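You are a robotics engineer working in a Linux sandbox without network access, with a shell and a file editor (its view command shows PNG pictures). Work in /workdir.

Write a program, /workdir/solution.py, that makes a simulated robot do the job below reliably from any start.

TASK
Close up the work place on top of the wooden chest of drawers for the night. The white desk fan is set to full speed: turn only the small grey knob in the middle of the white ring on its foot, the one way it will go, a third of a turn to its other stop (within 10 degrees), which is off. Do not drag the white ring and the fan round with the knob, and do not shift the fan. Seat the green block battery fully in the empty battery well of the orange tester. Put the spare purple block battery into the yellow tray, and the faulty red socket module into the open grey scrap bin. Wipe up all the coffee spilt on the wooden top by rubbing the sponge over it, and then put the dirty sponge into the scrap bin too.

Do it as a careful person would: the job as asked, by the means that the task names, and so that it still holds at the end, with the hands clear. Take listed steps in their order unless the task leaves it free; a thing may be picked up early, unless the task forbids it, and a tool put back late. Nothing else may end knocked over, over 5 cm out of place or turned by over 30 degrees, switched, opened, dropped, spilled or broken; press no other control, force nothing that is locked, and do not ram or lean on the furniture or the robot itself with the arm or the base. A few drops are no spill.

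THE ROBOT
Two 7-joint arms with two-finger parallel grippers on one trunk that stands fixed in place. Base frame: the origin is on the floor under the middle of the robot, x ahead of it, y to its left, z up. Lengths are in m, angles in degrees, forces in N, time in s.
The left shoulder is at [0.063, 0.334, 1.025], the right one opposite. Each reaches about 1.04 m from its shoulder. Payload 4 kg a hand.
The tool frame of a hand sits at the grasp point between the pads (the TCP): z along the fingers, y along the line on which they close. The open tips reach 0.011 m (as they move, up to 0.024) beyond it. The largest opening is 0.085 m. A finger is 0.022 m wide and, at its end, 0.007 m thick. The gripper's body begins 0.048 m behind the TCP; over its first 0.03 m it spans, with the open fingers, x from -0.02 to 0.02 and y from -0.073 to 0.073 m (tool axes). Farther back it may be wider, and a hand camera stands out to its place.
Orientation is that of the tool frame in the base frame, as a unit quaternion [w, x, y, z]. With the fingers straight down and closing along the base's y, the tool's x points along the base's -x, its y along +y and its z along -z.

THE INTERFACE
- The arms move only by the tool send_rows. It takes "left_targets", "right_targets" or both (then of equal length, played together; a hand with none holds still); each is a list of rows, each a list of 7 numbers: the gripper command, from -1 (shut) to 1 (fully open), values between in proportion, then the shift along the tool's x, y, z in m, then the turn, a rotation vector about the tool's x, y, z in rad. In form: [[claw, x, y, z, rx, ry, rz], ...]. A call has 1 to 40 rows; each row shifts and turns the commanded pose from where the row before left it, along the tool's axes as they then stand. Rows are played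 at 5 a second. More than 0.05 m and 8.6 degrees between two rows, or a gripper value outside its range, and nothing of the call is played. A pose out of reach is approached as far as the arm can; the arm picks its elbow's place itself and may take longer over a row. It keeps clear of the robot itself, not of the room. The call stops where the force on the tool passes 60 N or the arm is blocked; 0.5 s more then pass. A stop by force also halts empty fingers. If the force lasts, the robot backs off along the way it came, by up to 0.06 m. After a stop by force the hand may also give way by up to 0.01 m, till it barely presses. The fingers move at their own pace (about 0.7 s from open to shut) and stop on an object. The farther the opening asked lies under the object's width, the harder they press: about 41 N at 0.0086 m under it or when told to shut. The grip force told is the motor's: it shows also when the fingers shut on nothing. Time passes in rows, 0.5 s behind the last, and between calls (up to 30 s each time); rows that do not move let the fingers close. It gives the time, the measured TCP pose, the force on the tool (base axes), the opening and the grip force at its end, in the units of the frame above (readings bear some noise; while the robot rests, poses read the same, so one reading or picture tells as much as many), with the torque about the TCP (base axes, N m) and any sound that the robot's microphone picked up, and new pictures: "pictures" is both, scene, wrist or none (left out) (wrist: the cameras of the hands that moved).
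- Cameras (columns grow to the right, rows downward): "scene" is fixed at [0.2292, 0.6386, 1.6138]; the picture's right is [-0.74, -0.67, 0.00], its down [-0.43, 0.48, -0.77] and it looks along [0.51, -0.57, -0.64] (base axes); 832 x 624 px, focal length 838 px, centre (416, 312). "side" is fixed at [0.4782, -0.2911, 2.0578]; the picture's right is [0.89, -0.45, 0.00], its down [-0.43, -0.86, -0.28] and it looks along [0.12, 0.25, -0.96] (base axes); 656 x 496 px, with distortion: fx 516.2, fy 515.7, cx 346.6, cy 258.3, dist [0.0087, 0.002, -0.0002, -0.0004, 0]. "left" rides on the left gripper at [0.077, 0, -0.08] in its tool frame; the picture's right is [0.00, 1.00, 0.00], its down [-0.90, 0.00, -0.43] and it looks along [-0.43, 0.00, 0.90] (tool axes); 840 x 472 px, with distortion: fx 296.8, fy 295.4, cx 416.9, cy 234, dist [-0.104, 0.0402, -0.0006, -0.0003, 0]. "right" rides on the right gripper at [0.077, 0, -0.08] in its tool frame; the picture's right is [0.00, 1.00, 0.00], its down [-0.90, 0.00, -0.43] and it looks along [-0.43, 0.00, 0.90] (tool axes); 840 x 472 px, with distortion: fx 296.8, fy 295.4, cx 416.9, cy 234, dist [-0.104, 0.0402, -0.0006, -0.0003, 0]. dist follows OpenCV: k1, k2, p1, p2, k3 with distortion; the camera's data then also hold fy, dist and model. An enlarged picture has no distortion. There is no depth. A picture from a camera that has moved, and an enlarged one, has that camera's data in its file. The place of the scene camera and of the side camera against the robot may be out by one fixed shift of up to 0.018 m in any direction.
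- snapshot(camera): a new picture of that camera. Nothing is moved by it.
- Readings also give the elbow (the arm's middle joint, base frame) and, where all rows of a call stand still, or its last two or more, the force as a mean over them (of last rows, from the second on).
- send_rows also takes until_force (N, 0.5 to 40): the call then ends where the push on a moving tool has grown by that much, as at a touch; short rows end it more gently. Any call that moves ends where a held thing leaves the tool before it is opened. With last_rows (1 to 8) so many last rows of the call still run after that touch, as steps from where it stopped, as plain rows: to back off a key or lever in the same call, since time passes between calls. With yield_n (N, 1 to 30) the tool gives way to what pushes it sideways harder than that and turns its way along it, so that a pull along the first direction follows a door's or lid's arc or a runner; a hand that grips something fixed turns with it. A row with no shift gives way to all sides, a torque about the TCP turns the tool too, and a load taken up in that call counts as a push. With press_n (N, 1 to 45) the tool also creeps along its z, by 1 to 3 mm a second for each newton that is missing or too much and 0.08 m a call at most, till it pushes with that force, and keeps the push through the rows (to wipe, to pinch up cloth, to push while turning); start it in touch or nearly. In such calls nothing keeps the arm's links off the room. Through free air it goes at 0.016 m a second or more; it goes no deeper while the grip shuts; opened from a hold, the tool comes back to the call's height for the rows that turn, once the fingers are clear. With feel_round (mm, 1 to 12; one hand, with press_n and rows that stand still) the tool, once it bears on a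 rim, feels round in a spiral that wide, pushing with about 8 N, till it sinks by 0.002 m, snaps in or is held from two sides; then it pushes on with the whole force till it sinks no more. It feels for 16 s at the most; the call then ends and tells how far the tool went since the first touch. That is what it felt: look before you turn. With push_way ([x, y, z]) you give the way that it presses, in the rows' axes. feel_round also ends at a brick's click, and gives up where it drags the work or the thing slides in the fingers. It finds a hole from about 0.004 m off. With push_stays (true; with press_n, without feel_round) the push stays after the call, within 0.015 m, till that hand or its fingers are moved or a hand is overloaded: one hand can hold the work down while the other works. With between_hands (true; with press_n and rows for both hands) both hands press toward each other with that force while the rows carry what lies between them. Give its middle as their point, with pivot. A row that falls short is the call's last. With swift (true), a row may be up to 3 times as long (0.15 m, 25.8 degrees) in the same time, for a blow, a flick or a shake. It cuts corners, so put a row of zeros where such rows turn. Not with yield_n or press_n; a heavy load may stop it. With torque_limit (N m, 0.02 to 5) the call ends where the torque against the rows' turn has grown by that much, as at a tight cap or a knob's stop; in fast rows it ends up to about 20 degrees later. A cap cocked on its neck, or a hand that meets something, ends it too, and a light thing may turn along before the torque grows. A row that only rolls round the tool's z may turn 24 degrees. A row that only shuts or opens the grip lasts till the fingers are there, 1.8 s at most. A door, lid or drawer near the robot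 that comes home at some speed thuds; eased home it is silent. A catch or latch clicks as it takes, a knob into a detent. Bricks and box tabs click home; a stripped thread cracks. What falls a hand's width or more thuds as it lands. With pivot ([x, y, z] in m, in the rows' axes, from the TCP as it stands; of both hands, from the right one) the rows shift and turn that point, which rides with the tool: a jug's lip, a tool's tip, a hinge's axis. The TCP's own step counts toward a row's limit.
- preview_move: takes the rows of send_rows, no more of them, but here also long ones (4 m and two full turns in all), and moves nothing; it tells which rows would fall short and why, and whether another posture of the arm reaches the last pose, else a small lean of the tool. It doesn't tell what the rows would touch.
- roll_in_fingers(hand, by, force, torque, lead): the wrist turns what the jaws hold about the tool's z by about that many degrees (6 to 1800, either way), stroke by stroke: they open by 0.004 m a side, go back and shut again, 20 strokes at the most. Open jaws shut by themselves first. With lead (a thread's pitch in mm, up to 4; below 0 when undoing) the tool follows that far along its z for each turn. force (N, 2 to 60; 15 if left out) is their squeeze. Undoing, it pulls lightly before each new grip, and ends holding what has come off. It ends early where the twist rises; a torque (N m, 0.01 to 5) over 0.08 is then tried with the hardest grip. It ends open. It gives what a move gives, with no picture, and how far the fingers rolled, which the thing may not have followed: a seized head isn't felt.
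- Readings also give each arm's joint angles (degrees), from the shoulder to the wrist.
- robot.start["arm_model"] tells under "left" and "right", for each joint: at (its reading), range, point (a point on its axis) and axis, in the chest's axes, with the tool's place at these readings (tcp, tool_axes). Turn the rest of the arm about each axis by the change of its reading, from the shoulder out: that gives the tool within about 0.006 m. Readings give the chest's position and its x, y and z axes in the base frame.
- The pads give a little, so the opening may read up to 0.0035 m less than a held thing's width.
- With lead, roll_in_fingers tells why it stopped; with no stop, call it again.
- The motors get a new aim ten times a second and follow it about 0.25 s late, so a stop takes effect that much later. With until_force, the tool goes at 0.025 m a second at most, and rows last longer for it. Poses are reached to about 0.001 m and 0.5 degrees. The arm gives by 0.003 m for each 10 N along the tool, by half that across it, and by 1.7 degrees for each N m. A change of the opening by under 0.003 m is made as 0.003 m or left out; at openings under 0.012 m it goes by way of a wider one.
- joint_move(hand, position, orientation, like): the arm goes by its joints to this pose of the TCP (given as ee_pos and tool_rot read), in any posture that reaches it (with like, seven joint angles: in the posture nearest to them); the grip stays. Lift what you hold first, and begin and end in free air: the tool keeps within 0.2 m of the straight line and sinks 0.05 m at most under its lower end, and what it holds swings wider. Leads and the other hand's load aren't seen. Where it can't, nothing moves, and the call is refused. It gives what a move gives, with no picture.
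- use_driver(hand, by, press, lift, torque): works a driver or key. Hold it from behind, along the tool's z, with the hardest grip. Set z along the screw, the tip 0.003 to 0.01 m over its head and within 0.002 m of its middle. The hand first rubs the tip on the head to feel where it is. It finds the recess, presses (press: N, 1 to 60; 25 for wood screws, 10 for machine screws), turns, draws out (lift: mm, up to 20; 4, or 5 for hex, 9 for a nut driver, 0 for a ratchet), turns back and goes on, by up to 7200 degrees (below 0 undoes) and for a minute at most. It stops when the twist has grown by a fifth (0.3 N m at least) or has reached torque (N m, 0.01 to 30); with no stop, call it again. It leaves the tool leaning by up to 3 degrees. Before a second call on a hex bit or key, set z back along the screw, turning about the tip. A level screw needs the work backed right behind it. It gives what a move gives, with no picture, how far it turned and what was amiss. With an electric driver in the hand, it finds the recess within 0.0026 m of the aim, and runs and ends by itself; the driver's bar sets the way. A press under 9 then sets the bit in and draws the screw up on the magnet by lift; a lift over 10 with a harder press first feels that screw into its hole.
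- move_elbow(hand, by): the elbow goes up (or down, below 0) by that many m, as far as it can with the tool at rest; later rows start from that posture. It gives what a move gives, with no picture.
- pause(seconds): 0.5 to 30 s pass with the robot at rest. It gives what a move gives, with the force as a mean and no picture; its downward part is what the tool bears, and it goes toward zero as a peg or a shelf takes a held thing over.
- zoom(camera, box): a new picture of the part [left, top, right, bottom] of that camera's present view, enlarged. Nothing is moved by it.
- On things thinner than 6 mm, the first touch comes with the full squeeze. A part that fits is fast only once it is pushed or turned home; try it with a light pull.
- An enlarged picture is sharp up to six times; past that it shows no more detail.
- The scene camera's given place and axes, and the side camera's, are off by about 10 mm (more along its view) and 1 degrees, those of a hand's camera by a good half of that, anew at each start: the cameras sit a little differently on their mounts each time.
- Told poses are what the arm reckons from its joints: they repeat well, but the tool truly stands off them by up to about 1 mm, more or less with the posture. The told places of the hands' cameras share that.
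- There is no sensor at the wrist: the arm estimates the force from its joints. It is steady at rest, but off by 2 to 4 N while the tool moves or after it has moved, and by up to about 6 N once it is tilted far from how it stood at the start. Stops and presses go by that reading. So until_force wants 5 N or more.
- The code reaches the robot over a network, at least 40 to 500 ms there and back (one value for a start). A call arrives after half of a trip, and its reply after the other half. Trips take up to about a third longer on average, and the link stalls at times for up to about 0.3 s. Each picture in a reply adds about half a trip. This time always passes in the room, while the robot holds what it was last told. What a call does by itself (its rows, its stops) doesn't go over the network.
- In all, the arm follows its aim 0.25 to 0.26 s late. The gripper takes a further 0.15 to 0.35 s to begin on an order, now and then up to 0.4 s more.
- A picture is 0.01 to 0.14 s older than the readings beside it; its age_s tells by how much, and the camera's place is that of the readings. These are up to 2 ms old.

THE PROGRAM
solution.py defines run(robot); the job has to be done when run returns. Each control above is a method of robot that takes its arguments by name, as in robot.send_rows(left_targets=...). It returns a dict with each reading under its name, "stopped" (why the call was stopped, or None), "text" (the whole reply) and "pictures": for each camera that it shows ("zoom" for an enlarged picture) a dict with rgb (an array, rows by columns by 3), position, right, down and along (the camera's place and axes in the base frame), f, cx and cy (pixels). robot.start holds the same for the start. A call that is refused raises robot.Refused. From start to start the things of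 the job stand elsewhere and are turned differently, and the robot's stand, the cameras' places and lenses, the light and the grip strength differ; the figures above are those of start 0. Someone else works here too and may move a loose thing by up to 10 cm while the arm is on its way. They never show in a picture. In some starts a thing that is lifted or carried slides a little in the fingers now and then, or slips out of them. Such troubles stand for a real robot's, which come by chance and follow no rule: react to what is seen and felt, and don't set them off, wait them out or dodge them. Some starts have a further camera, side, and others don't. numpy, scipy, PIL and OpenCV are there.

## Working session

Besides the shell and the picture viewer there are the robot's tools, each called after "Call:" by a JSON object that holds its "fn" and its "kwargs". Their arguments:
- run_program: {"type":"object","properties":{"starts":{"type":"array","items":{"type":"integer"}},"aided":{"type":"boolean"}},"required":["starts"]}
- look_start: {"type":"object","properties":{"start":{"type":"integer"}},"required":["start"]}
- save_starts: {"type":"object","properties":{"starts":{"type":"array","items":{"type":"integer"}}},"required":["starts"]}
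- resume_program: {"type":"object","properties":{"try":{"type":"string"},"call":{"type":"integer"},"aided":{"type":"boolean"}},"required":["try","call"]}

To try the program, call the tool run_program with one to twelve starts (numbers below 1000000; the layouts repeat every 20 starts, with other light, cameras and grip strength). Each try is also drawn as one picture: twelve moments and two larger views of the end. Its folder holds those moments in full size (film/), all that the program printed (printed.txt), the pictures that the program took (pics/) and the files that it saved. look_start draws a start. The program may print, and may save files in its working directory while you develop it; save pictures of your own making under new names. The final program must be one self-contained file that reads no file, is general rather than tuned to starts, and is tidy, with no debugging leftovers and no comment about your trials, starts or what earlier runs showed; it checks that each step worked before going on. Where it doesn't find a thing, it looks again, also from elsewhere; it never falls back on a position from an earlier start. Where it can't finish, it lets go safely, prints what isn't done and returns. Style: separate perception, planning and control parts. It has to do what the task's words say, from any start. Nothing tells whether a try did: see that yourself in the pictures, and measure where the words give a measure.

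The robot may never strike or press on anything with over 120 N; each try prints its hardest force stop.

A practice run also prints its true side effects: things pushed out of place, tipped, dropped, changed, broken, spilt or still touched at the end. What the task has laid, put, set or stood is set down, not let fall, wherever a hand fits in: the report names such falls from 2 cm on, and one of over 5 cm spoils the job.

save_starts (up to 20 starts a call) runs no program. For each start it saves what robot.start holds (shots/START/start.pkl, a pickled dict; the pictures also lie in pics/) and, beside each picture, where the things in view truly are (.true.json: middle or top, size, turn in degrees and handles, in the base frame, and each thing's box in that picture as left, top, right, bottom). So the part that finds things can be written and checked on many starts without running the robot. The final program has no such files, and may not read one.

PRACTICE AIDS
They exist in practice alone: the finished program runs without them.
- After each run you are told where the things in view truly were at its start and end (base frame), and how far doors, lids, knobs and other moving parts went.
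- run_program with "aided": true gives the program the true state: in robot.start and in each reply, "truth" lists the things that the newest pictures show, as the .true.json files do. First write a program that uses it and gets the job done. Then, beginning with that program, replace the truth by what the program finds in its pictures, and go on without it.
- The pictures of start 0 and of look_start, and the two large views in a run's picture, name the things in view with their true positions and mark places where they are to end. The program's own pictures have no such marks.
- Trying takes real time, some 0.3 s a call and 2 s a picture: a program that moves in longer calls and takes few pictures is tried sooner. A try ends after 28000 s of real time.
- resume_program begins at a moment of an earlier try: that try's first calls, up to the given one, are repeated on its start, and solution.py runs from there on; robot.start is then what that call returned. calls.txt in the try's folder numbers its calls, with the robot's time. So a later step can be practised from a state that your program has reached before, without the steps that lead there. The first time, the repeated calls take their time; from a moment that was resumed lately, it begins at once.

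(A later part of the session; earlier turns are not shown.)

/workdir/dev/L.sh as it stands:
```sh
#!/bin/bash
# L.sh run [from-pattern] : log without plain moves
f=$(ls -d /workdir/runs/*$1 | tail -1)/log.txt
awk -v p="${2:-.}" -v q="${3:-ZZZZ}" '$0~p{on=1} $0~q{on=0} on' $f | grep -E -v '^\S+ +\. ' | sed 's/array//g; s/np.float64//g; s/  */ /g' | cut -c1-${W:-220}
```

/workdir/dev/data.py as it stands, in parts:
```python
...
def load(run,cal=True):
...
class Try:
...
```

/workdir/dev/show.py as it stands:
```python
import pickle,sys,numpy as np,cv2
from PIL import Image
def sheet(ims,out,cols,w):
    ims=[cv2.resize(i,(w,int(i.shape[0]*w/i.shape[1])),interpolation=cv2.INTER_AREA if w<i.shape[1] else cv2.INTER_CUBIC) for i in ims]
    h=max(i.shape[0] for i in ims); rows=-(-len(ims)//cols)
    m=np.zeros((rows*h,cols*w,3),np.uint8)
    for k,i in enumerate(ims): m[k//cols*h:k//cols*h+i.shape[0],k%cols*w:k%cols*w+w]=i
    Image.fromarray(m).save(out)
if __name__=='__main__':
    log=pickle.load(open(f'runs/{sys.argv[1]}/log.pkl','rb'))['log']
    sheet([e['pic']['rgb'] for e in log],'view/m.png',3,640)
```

```bash
cd /workdir; for s in 146 141 143 154 152 147; do W=120 dev/L.sh $s . 'switch the' | grep -E 'bin|tester|green' | tr '\n' ' '; echo;  W=120 dev/L.sh $s 'switch the' 'seat the' | grep knob; done; python3 - <<'E'
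import sys; sys.path.insert(0,'dev')
from data import *
T=Try('146'); print([n for n in T.E][:30])
import pickle
st=pickle.load(open('shots/6/start.pkl','rb')); 
for j in st['arm_model']['left']['joints'] if 'joints' in st['arm_model']['left'] else []: print(j)
E
```

```text
[58|23] survey scrap bin ('err', ([-243.7, 302.5, 2.2]), -85.7, 'tilt', 0) [58|23] survey tester ('err', ([ 0.2, -0.5, -1.8]), -0.0, 'tilt', 0) [58|23] survey green battery ('err', ([-1.2, -0.3, 2.2]), 1.0, 'tilt', 0) [115|50] ===== seat the green battery in the tester [115|50] plan green battery OntoTable right w26 p0 sk0 L0 c23 f0 at [ 0.649 -0.326 0.874] [118|53] relocate green battery 0.7 (([ 0.2, -1.6, 0. ]), ([0. , 0. , 2.6])) [118|53] seen green battery ('err', ([-0.2, -0.2, 2.2]), 1.0, 'tilt', 0) [120|55] relocate green battery 0.6 (([-0.8, -1.8, 0. ]), ([0. , 0. , 2.8])) [120|55] seen green battery ('err', ([-0.2, -0.3, 2.2]), 1.1, 'tilt', 0) [123|57] relocate green battery 0.5 (([-0.1, -1.3, 0. ]), ([ 0., 0., -1.])) [123|57] seen green battery ('err', ([ 0. , -0.7, 2.2]), -0.4, 'tilt', 0) [142|71] plan green battery IntoWell right w26 p7 sk0 L7 c5 f0 at [ 0.729 -0.116 0.905] [150|73] relocate green battery 1.0 (([-0.2, -0.2, 0. ]), ([ 0. , -0. , -0.1])) [150|73] seen green battery ('err', ([-0.4, 0.2, 2.9]), 0.4, 'tilt', 0) [152|75] relocate green battery 1.0 (([0.5, 0.5, 0. ]), ([ 0. , -0. , -0.5])) [152|75] seen green battery ('err', ([-0.5, 0. , 2.9]), 0.4, 'tilt', 0) [155|77] relocate green battery 1.0 (([0.4, 0.6, 0. ]), ([-0. , 0. , -0.4])) [155|77] seen green battery ('err', ([-0.8, -0.2, 2.9]), 0.0, 'tilt', 0) [169|85] relocate tester inf (([0., 0., 0.]), ([0., 0., 0.])) [169|85] seen tester False [172|87] search tester 1 ('err', ([ 0.4, -0.2, -1.8]), 0.1, 'tilt', 0) [177|91] search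 tester 2 ('err', ([-0. , -0.7, -1.8]), -0.1, 'tilt', 0) [197|102] plan green battery IntoWell right w26 p7 sk0 L7 c5 f0 at [ 0.729 -0.116 0.905] [198|104] relocate green battery 1.0 (([0.5, 1.1, 0. ]), ([-0. , 0. , -0.4])) [198|104] seen green battery ('err', ([-0.3, 0.4, 2.2]), 0.3, 'tilt', 0) [200|106] relocate green battery 0.9 (([0.7, 0.4, 0. ]), ([-0. , 0. , -0.7])) [200|106] seen green battery ('err', ([-0.1, 0.3, 2.2]), 0.3, 'tilt', 0) [203|108] relocate green battery 0.8 (([0.2, 0.6, 0. ]), ([-0. , 0. , -0.3])) [203|108] seen green battery ('err', ([-0.8, -0.2, 2.2]), -1.1, 'tilt', 0) [215|115] relocate tester inf (([0., 0., 0.]), ([0., 0., 0.])) [215|115] seen tester False [218|117] search tester 1 ('err', ([ 0.5, -0.4, -1.8]), 0.1, 'tilt', 0) [223|121] search tester 2 ('err', ([ 0.1, -0.8, -1.8]), 0.0, 'tilt', 0) [363|226] search green battery 1 ('err', ([ 9.1, -9.7, -25.8]), 3.1, 'tilt', 23) [366|228] search green battery 2 ('err', ([ 2.5, -0.2, -5.8]), -1.8, 'tilt', 23) [366|228] plan green battery NONE [366|228] TROUBLE no way was found to take the green battery [370|231] search green battery 1 ('err', ([ 9. , -9.5, -25.8]), 3.5, 'tilt', 23) [374|235] search green battery 2 ('err', ([ 2.2, -0. , -5.8]), -1.2, 'tilt', 23) [451|289] search green battery 1 ('err', ([ 1.7, -0.4, -6.8]), -0.0, 'tilt', 27) [455|291] search green battery 2 False [458|293] search green battery 3 ('err', ([-61.6, 501.5, -22.3]), 16.4, 'tilt', 27) [458|293] plan green battery NONE [458|293] TROUBLE no way was found to take the green battery [462|295] search green battery 1 ('err', ([-0.1, -0.4, 8.2]), -0.1, 'tilt', 27) [465|297] search green battery 2 ('err', ([-75.8, 528.3, -22.3]), -24.5, 'tilt', 27) [465|297] plan green battery NONE [465|297] TROUBLE no way was found to take the green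 battery [511|329] ===== put the red module into the scrap bin [595|379] relocate scrap bin inf (([0., 0., 0.]), ([0., 0., 0.])) [595|379] seen scrap bin False [598|381] search scrap bin 1 False [602|383] search scrap bin 2 ('err', ([ 1.4, -1.2, 2.2]), -0.3, 'tilt', 0) [606|386] search scrap bin 3 ('err', ([ 0.9, -1.5, 2.2]), -0.4, 'tilt', 0) [611|389] search scrap bin 4 ('err', ([0.7, 0.7, 2.2]), -0.1, 'tilt', 0) [614|391] relocate scrap bin 2.0 (([-2.8, -3.4, 0. ]), ([ 0., 0., -1.])) [614|391] seen scrap bin ('err', ([-0.5, 0.7, 2.2]), -0.2, 'tilt', 0) [631|399] in bin red module 1.13 [694|428] ===== put the sponge into the scrap bin [731|450] relocate scrap bin 3.3 (([2.9, 0.5, 0. ]), ([ 0. , 0. , -0.5])) [731|450] seen scrap bin ('err', ([-0.1, 1.5, 2.2]), -0.3, 'tilt', 0) [745|457] in bin sponge 2.29 
[72|29] knob [ 0.7453 -0.4144 0.8777] 49.19999999999999 120.0 -10.80000000000001
[111|49] knob [ 0.7457 -0.4147 0.8777] 166.72 2.4799999999999898 -10.80000000000001
[54|25] survey scrap bin ('err', ([ 0.8, -0.5, 2.6]), 0.1, 'tilt', 0) [54|25] survey tester ('err', ([ 0.1, 2. , -1.4]), 0.2, 'tilt', 0) [54|25] survey green battery ('err', ([-0.6, 1.6, 2.6]), -0.0, 'tilt', 0) [160|99] ===== seat the green battery in the tester [160|99] plan green battery OntoTable right w48 p0 sk0 L0 c31 f0 at [ 0.633 -0.269 0.871] [165|102] relocate green battery 2.4 (([0.8, 0.8, 0. ]), ([ 0., 0., -0.])) [165|102] seen green battery ('err', ([-0.1, 0.7, 2.6]), 0.8, 'tilt', 0) [166|104] relocate green battery 1.0 (([0.6, 1.7, 0. ]), ([0. , 0. , 2.7])) [166|104] seen green battery ('err', ([-0.6, 0.4, 2.6]), 0.8, 'tilt', 0) [168|106] relocate green battery 2.4 (([0.1, 2.1, 0. ]), ([ 0. , 0. , -0.7])) [168|106] seen green battery ('err', ([-0.9, 0.2, 2.6]), 0.3, 'tilt', 0) [185|120] plan green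 battery IntoWell right w26 p7 sk0 L7 c5 f0 at [ 0.679 -0.163 0.906] [190|122] relocate green battery 1.1 (([-0.7, 0.7, 0. ]), ([ 0. , 0. , -0.7])) [190|122] seen green battery ('err', ([-0.8, 1.1, 3.6]), 0.5, 'tilt', 0) [191|124] relocate green battery 1.2 (([0.6, 0.8, 0. ]), ([-0. , 0. , -0.7])) [191|124] seen green battery ('err', ([-1.1, 0.9, 3.6]), -0.8, 'tilt', 0) [194|126] relocate green battery 1.1 (([0.3, 0.5, 0. ]), ([ 0. , -0. , 0.7])) [194|126] seen green battery ('err', ([-1.8, 0.6, 3.6]), -0.3, 'tilt', 0) [203|133] relocate tester inf (([0., 0., 0.]), ([0., 0., 0.])) [203|133] seen tester False [209|136] search tester 1 False [211|138] search tester 2 ('err', ([ 0.7, 1.9, -1.4]), 0.0, 'tilt', 0) [245|166] search green battery 1 ('err', ([-1.8, 1.4, 17.6]), -0.2, 'tilt', 0) [248|170] search green battery 2 ('err', ([-0.2, 1.3, 2.6]), 0.3, 'tilt', 0) [248|170] plan green battery NONE [248|170] TROUBLE no way was found to take the green battery [251|172] search green battery 1 ('err', ([ 5.8, -4.7, -17.4]), -1.2, 'tilt', 0) [253|174] search green battery 2 ('err', ([-0.3, 1.5, 2.6]), -0.5, 'tilt', 0) [302|210] search green battery 1 ('err', ([-1.9, 1.5, 17.6]), -0.2, 'tilt', 0) [304|212] search green battery 2 ('err', ([-0.1, 1.3, 2.6]), 0.6, 'tilt', 0) [304|212] plan green battery NONE [304|212] TROUBLE no way was found to take the green battery [306|214] search green battery 1 ('err', ([ 5.8, -4. , -17.4]), -0.2, 'tilt', 0) [309|216] search green battery 2 ('err', ([-0. , 1.6, 2.6]), -0.5, 'tilt', 0) [326|228] search green battery 1 ('err', ([-2.8, 1.5, 17.6]), -0.9, 'tilt', 0) [328|230] search green battery 2 ('err', ([-1. , 1.5, 2.6]), 1.0, 'tilt', 0) [328|230] plan green battery NONE [328|230] TROUBLE no way was found to take the green battery [353|250] =====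 put the red module into the scrap bin [377|267] relocate scrap bin 1.7 (([-1.7, 2.5, 0. ]), ([0. , 0. , 0.1])) [377|267] seen scrap bin ('err', ([10.8, 3.5, 2.6]), -0.8, 'tilt', 0) [394|275] in bin red module 1.75 [442|303] ===== put the sponge into the scrap bin [471|323] relocate scrap bin 7.0 (([-11.6, -13.3, 0. ]), ([0. , 0. , 1.2])) [471|323] seen scrap bin False [475|325] search scrap bin 1 ('err', ([23.3, 32.8, 2.6]), 89.4, 'tilt', 0) [478|327] search scrap bin 2 ('err', ([ 0.8, -0.6, 2.6]), 0.2, 'tilt', 0) [497|335] in bin sponge 1.6 
[67|30] knob [ 0.6971 -0.4632 0.8781] 51.83999999999999 120.0 -8.16000000000001
[93|49] knob [ 0.6971 -0.462 0.8781] 103.84 67.99999999999999 -8.16000000000001
[116|67] knob [ 0.6971 -0.4625 0.8781] 140.24 31.59999999999998 -8.16000000000001
[129|77] knob [ 0.6971 -0.4622 0.8781] 138.56 33.27999999999999 -8.16000000000001
[144|88] knob [ 0.697 -0.4624 0.8781] 165.28 6.560000000000002 -8.16000000000001
[157|98] knob [ 0.6969 -0.463 0.8781] -12.719999999999997 4.560000000000002 -8.16000000000001
[53|20] survey scrap bin ('err', ([1.2, 0.9, 1. ]), -0.3, 'tilt', 0) [53|20] survey tester ('err', ([ 0.8, 0.4, -3. ]), -0.1, 'tilt', 0) [53|20] survey green battery ('err', ([0.1, 1.1, 1. ]), -1.4, 'tilt', 0) [108|46] ===== seat the green battery in the tester [108|46] plan green battery IntoWell right w26 p7 sk0 L7 c5 f0 at [ 0.68 -0.115 0.904] [112|49] relocate green battery 1.1 (([ 0.1, -0.6, 0. ]), ([0. , 0. , 1.5])) [112|49] seen green battery ('err', ([ 0.3, -0.4, 1. ]), 0.1, 'tilt', 0) [114|51] relocate green battery 1.0 (([-0.3, 0.7, 0. ]), ([0. , 0. , 0.4])) [114|51] seen green battery ('err', ([-0. , -0.4, 1. ]), -0.2, 'tilt', 0) [117|53] relocate green battery 1.0 (([-0.1, 0.5, 0. ]), ([0. , 0. , 0.7])) [117|53] seen green battery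 ('err', ([-0.1, -0.8, 1. ]), -0.4, 'tilt', 0) [128|60] relocate tester inf (([0., 0., 0.]), ([0., 0., 0.])) [128|60] seen tester False [132|63] search tester 1 ('err', ([ 0.6, 0.6, -3. ]), 0.0, 'tilt', 0) [136|65] search tester 2 ('err', ([ 0.4, 0.3, -3. ]), 0.1, 'tilt', 0) [194|108] ===== put the red module into the scrap bin [254|140] relocate scrap bin 2.5 (([-2.7, -3.6, 0. ]), ([ 0., 0., -1.])) [254|140] seen scrap bin ('err', ([0.6, 0.7, 1. ]), -0.2, 'tilt', 0) [269|147] in bin red module 1.56 [326|176] ===== put the sponge into the scrap bin [369|196] relocate scrap bin 2.4 (([ 2.2, -1.8, 0. ]), ([ 0., 0., -0.])) [369|196] seen scrap bin ('err', ([0.4, 0.9, 1. ]), -0.4, 'tilt', 0) [383|203] in bin sponge 3.08 
[65|25] knob [ 0.6977 -0.4139 0.8765] 46.72 120.0 -13.28
[104|45] knob [ 0.6979 -0.4137 0.8765] -13.920000000000002 0.6399999999999864 -13.28
[54|25] survey scrap bin ('err', ([-0.5, -2.7, 0.5]), -0.6, 'tilt', 0) [54|25] survey tester ('err', ([ 0.3, 0.3, -3.5]), 0.0, 'tilt', 0) [54|25] survey green battery ('err', ([-0.3, 1.1, 0.5]), -0.3, 'tilt', 0) [103|51] ===== seat the green battery in the tester [103|51] plan green battery IntoWell right w26 p7 sk0 L7 c5 f0 at [ 0.729 -0.115 0.903] [105|53] relocate green battery 0.8 (([-2.1, -0.9, 0. ]), ([ 0., 0., -2.])) [105|53] seen green battery ('err', ([0.1, 0.8, 0.5]), -0.2, 'tilt', 0) [106|55] relocate green battery 0.9 (([-1.5, -0.6, 0. ]), ([ 0. , 0. , -1.7])) [106|55] seen green battery ('err', ([0.3, 0.3, 0.5]), -0.4, 'tilt', 0) [109|57] relocate green battery 0.5 (([-0.3, -0.3, 0. ]), ([ 0. , 0. , -3.2])) [109|57] seen green battery ('err', ([0.8, 0.6, 0.5]), 0.0, 'tilt', 0) [116|64] relocate tester inf (([0., 0., 0.]), ([0., 0., 0.])) [116|64] seen tester False [119|66] search tester 1 ('err', ([ 0.8, 0.5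, -3.5]), 0.1, 'tilt', 0) [123|70] search tester 2 ('err', ([ 0.6, 0.2, -3.5]), 0.1, 'tilt', 0) [153|96] search green battery 1 ('err', ([-0.1, -0.2, 0.5]), 1.0, 'tilt', 0) [155|98] search green battery 2 ('err', ([-0.2, -0.2, 0.5]), 0.7, 'tilt', 0) [155|98] plan green battery NONE [155|98] TROUBLE no way was found to take the green battery [158|100] search green battery 1 ('err', ([-0.2, -0.2, 0.5]), 0.4, 'tilt', 0) [160|102] search green battery 2 ('err', ([-0.1, 0.2, 0.5]), 0.7, 'tilt', 0) [177|113] search green battery 1 ('err', ([-0.1, -0.1, 0.5]), 1.2, 'tilt', 0) [179|115] search green battery 2 ('err', ([-0.2, -0.1, 0.5]), 0.9, 'tilt', 0) [179|115] plan green battery NONE [179|115] TROUBLE no way was found to take the green battery [182|117] search green battery 1 ('err', ([-0.1, -0. , 0.5]), 0.7, 'tilt', 0) [186|120] search green battery 2 ('err', ([0. , 0.1, 0.5]), 0.7, 'tilt', 0) [245|163] ===== put the red module into the scrap bin [267|175] relocate scrap bin 2.0 (([0.8, 2.7, 0. ]), ([0. , 0. , 0.1])) [267|175] seen scrap bin ('err', ([-0.7, -2.1, 0.5]), -0.4, 'tilt', 0) [281|182] in bin red module 1.36 [330|211] ===== put the sponge into the scrap bin [374|242] relocate scrap bin 2.2 (([4.2, 2.7, 0. ]), ([0. , 0. , 0.2])) [374|242] seen scrap bin ('err', ([ 0.1, -2.3, 0.5]), 0.0, 'tilt', 0) [390|250] in bin sponge 2.31 
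[66|30] knob [ 0.7479 -0.4136 0.876 ] 45.04 120.0 -14.960000000000033
[99|49] knob [ 0.7482 -0.4141 0.876 ] 167.20000000000002 -2.160000000000025 -14.960000000000033
[53|26] survey scrap bin ('err', ([ 1. , -1. , 2.1]), 0.4, 'tilt', 0) [53|26] survey tester ('err', ([ 1. , -0.3, -1.9]), 0.2, 'tilt', 0) [53|26] survey green battery ('err', ([0.1, 0.2, 2.1]), 1.0, 'tilt', 0) [103|53] ===== seat the green battery in the tester [103|53] plan green battery OntoTable right w26 p0 sk0 L0 c23 f0 at [ 0.598 -0.377 0.874] [106|55] relocate green battery 0.7 (([-1.2, -0.7, 0. ]), ([ 0. , 0. , -1.9])) [106|55] seen green battery ('err', ([ 0.1, -0.8, 2.1]), 0.5, 'tilt', 0) [107|57] relocate green battery 0.6 (([-1.1, 0.5, 0. ]), ([ 0. , 0. , -1.7])) [107|57] seen green battery ('err', ([-0.3, -0.6, 2.1]), -0.3, 'tilt', 0) [109|59] relocate green battery 0.1 (([-0.5, 0.6, 0. ]), ([ 0. , 0. , -1.6])) [109|59] seen green battery ('err', ([ 0. , -1.1, 2.1]), -0.6, 'tilt', 0) [125|73] plan green battery IntoWell right w26 p7 sk0 L7 c5 f0 at [ 0.68 -0.165 0.905] [133|75] relocate green battery 0.9 (([-0.3, 0.7, 0. ]), ([ 0. , -0. , -0.3])) [133|75] seen green battery ('err', ([ 0. , -0.5, 2.4]), 0.5, 'tilt', 0) [135|77] relocate green battery 0.9 (([0.7, 0.6, 0. ]), ([ 0. , 0. , -0.4])) [135|77] seen green battery ('err', ([ 0.4, -0.3, 2.4]), 0.7, 'tilt', 0) [137|79] relocate green battery 0.8 (([0.4, 0.6, 0. ]), ([ 0. , 0. , -0.5])) [137|79] seen green battery ('err', ([ 0.2, -0.1, 2.4]), 0.0, 'tilt', 0) [148|87] relocate tester inf (([0., 0., 0.]), ([0., 0., 0.])) [148|87] seen tester False [151|89] search tester 1 ('err', ([ 1.3, -0.6, -1.9]), -0.0, 'tilt', 0) [153|91] search tester 2 ('err', ([ 0.8, -1.1, -1.9]), 0.2, 'tilt', 0) [180|114] search green battery 1 ('err', ([ 0.5, -0.7, 2.1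]), 0.1, 'tilt', 0) [183|116] search green battery 2 ('err', ([ 0.4, -0.8, 2.1]), -0.7, 'tilt', 0) [183|116] plan green battery NONE [183|116] TROUBLE no way was found to take the green battery [184|118] search green battery 1 ('err', ([ 0.3, -1. , 2.1]), -1.7, 'tilt', 0) [187|121] search green battery 2 ('err', ([ 0.4, -1.1, 2.1]), -0.8, 'tilt', 0) [204|133] search green battery 1 ('err', ([ 0.5, -1.1, 2.1]), 0.2, 'tilt', 0) [206|135] search green battery 2 ('err', ([ 0.3, -1.2, 2.1]), 0.2, 'tilt', 0) [206|135] plan green battery NONE [206|135] TROUBLE no way was found to take the green battery [208|137] search green battery 1 ('err', ([ 0.7, 8.6, -17.9]), -4.1, 'tilt', 0) [210|139] search green battery 2 False [213|141] search green battery 3 ('err', ([ 0.3, -0.4, 2.1]), -0.7, 'tilt', 0) [232|155] search green battery 1 ('err', ([ 0.5, -0.5, 2.1]), 0.5, 'tilt', 0) [235|157] search green battery 2 ('err', ([ 0.4, -0.5, 2.1]), -0.7, 'tilt', 0) [235|157] plan green battery NONE [235|157] TROUBLE no way was found to take the green battery [257|176] ===== put the red module into the scrap bin [302|208] relocate scrap bin 3.2 (([-0.6, 0.8, 0. ]), ([0. , 0. , 0.9])) [302|208] seen scrap bin ('err', ([-0. , -9.6, 2.1]), 0.5, 'tilt', 0) [316|215] in bin red module 0.0 [320|218] in bin red module 1.22 [370|245] ===== put the sponge into the scrap bin [410|268] relocate scrap bin 1.5 (([-1.2, 8.1, 0. ]), ([ 0. , 0. , -0.7])) [410|268] seen scrap bin ('err', ([ 0.6, -1.2, 2.1]), 0.5, 'tilt', 0) [420|273] in bin sponge 0.43 
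[65|32] knob [ 0.6964 -0.4646 0.8776] 46.96 120.0 -13.03999999999997
[100|52] knob [ 0.696 -0.4644 0.8776] 165.51999999999998 1.4400000000000261 -13.03999999999997
[55|23] survey scrap bin ('err', ([ 2.8, -1.2, 0.3]), 0.1, 'tilt', 0) [55|23] survey tester ('err', ([ 1.1, -1.8, -3.7]), -0.0, 'tilt', 0) [55|23] survey green battery ('err', ([ 0.2, -1.8, 0.3]), -0.2, 'tilt', 0) [109|48] ===== seat the green battery in the tester [109|48] plan green battery OntoTable right w26 p15 sk0 L15 c26 f0 at [0.597 0.058 0.874] [113|51] relocate green battery 0.5 (([-0.7, -0.5, 0. ]), ([ 0., 0., -0.])) [113|51] seen green battery ('err', ([-0.4, -2.1, 0.3]), 1.1, 'tilt', 0) [115|53] relocate green battery 0.6 (([ 0.3, -0.2, 0. ]), ([ 0. , 0. , -2.1])) [115|53] seen green battery ('err', ([-0.8, -2.3, 0.3]), 0.3, 'tilt', 0) [118|55] relocate green battery 0.5 (([0.8, 0.1, 0. ]), ([ 0. , 0. , -0.5])) [118|55] seen green battery ('err', ([-1. , -2. , 0.3]), -0.3, 'tilt', 0) [139|69] plan green battery IntoWell right w26 p7 sk0 L7 c5 f0 at [ 0.68 -0.117 0.903] [147|71] relocate green battery 0.8 (([-1. , 0.9, 0. ]), ([-0. , 0. , 1.2])) [147|71] seen green battery ('err', ([-0.4, -1.2, 0.3]), 0.4, 'tilt', 0) [148|73] relocate green battery 0.4 (([-0.3, 0.9, 0. ]), ([-0. , -0. , 0.3])) [148|73] seen green battery ('err', ([-0.8, -0.5, 0.3]), -0.6, 'tilt', 0) [151|75] relocate green battery 0.4 (([-0.1, 0.1, 0. ]), ([-0. , -0. , 0.5])) [151|75] seen green battery ('err', ([-1. , -0.4, 0.3]), -0.2, 'tilt', 0) [160|82] relocate tester inf (([0., 0., 0.]), ([0., 0., 0.])) [160|82] seen tester False [164|84] search tester 1 ('err', ([ 1.1, -2.2, -3.7]), -0.1, 'tilt', 0) [166|86] search tester 2 ('err', ([ 0.8, -2.2, -3.7]), -0.1, 'tilt', 0) [226|130] ===== put the red module into the scrap bin [300|175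] relocate scrap bin 1.8 (([-3.5, -0.7, 0. ]), ([ 0. , 0. , -0.6])) [300|175] seen scrap bin ('err', ([1.2, 0. , 0.3]), 0.1, 'tilt', 0) [315|182] in bin red module 0.36 [323|184] NOTICED green battery (([-119.1, 549.2, -20. ]), ([ 0. , 0. , 114.9])) ('err', ([-118.3, 548. , -19.7]), -64.2 [377|214] ===== put the sponge into the scrap bin [429|239] relocate scrap bin 2.3 (([-1.5, 0.2, 0. ]), ([0., 0., 1.])) [429|239] seen scrap bin ('err', ([ 1.2, -0.2, 0.3]), -0.0, 'tilt', 0) [450|249] in bin sponge 0.81 
[68|28] knob [ 0.6977 -0.4141 0.8758] 44.8 120.0 -15.199999999999987
[104|46] knob [ 0.698 -0.4144 0.8758] 165.28 -0.4800000000000182 -15.199999999999987
[4, 6, 8, 11, 16, 18, 21, 23, 28, 29, 48, 49, 53, 55, 57, 59, 60, 64, 73, 75, 77, 79, 80, 85, 87, 91, 93, 94, 96, 104]
```

```bash
cd /workdir && ls && wc -l src/*.py && ls runs | tail -20 && cat dev/make.sh && cat dev/ed.py
```

```text
dev
log.txt
pics
runs
shots
solution.py
src
src_old011
start0
view
   174 src/a_geometry.py
   284 src/b1_views.py
   475 src/b2_things.py
   656 src/c_planning.py
   144 src/d_control.py
   541 src/e_job.py
  2274 total
010_start109
010_start110
010_start114
010_start115
010_start116
010_start118
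010_start119
011_start120
011_start121
011_start122
011_start123
011_start124
011_start126
012_start120
013_start141
013_start143
013_start146
013_start147
013_start152
013_start154
#!/bin/bash
cd /workdir
if [ "$1" = final ]; then cat src/*.py | grep -v '^\s*say(' > solution.py; else cat src/*.py dev/tail.py $1 > solution.py; fi
python3 -c "import ast;ast.parse(open('solution.py').read())" && python3 -m pyflakes solution.py 2>/dev/null; wc -l solution.py
def edit(p,pairs):
    p='/workdir/'+p; s=open(p).read()
    for a,b in pairs:
        if isinstance(a,tuple):
            i=s.index(a[0]); j=s.index(a[1],i+1) if a[1] else len(s); s=s[:i]+b+s[j:]
        else:
            assert a in s,(p,a); s=s.replace(a,b)
    open(p,'w').write(s)
```

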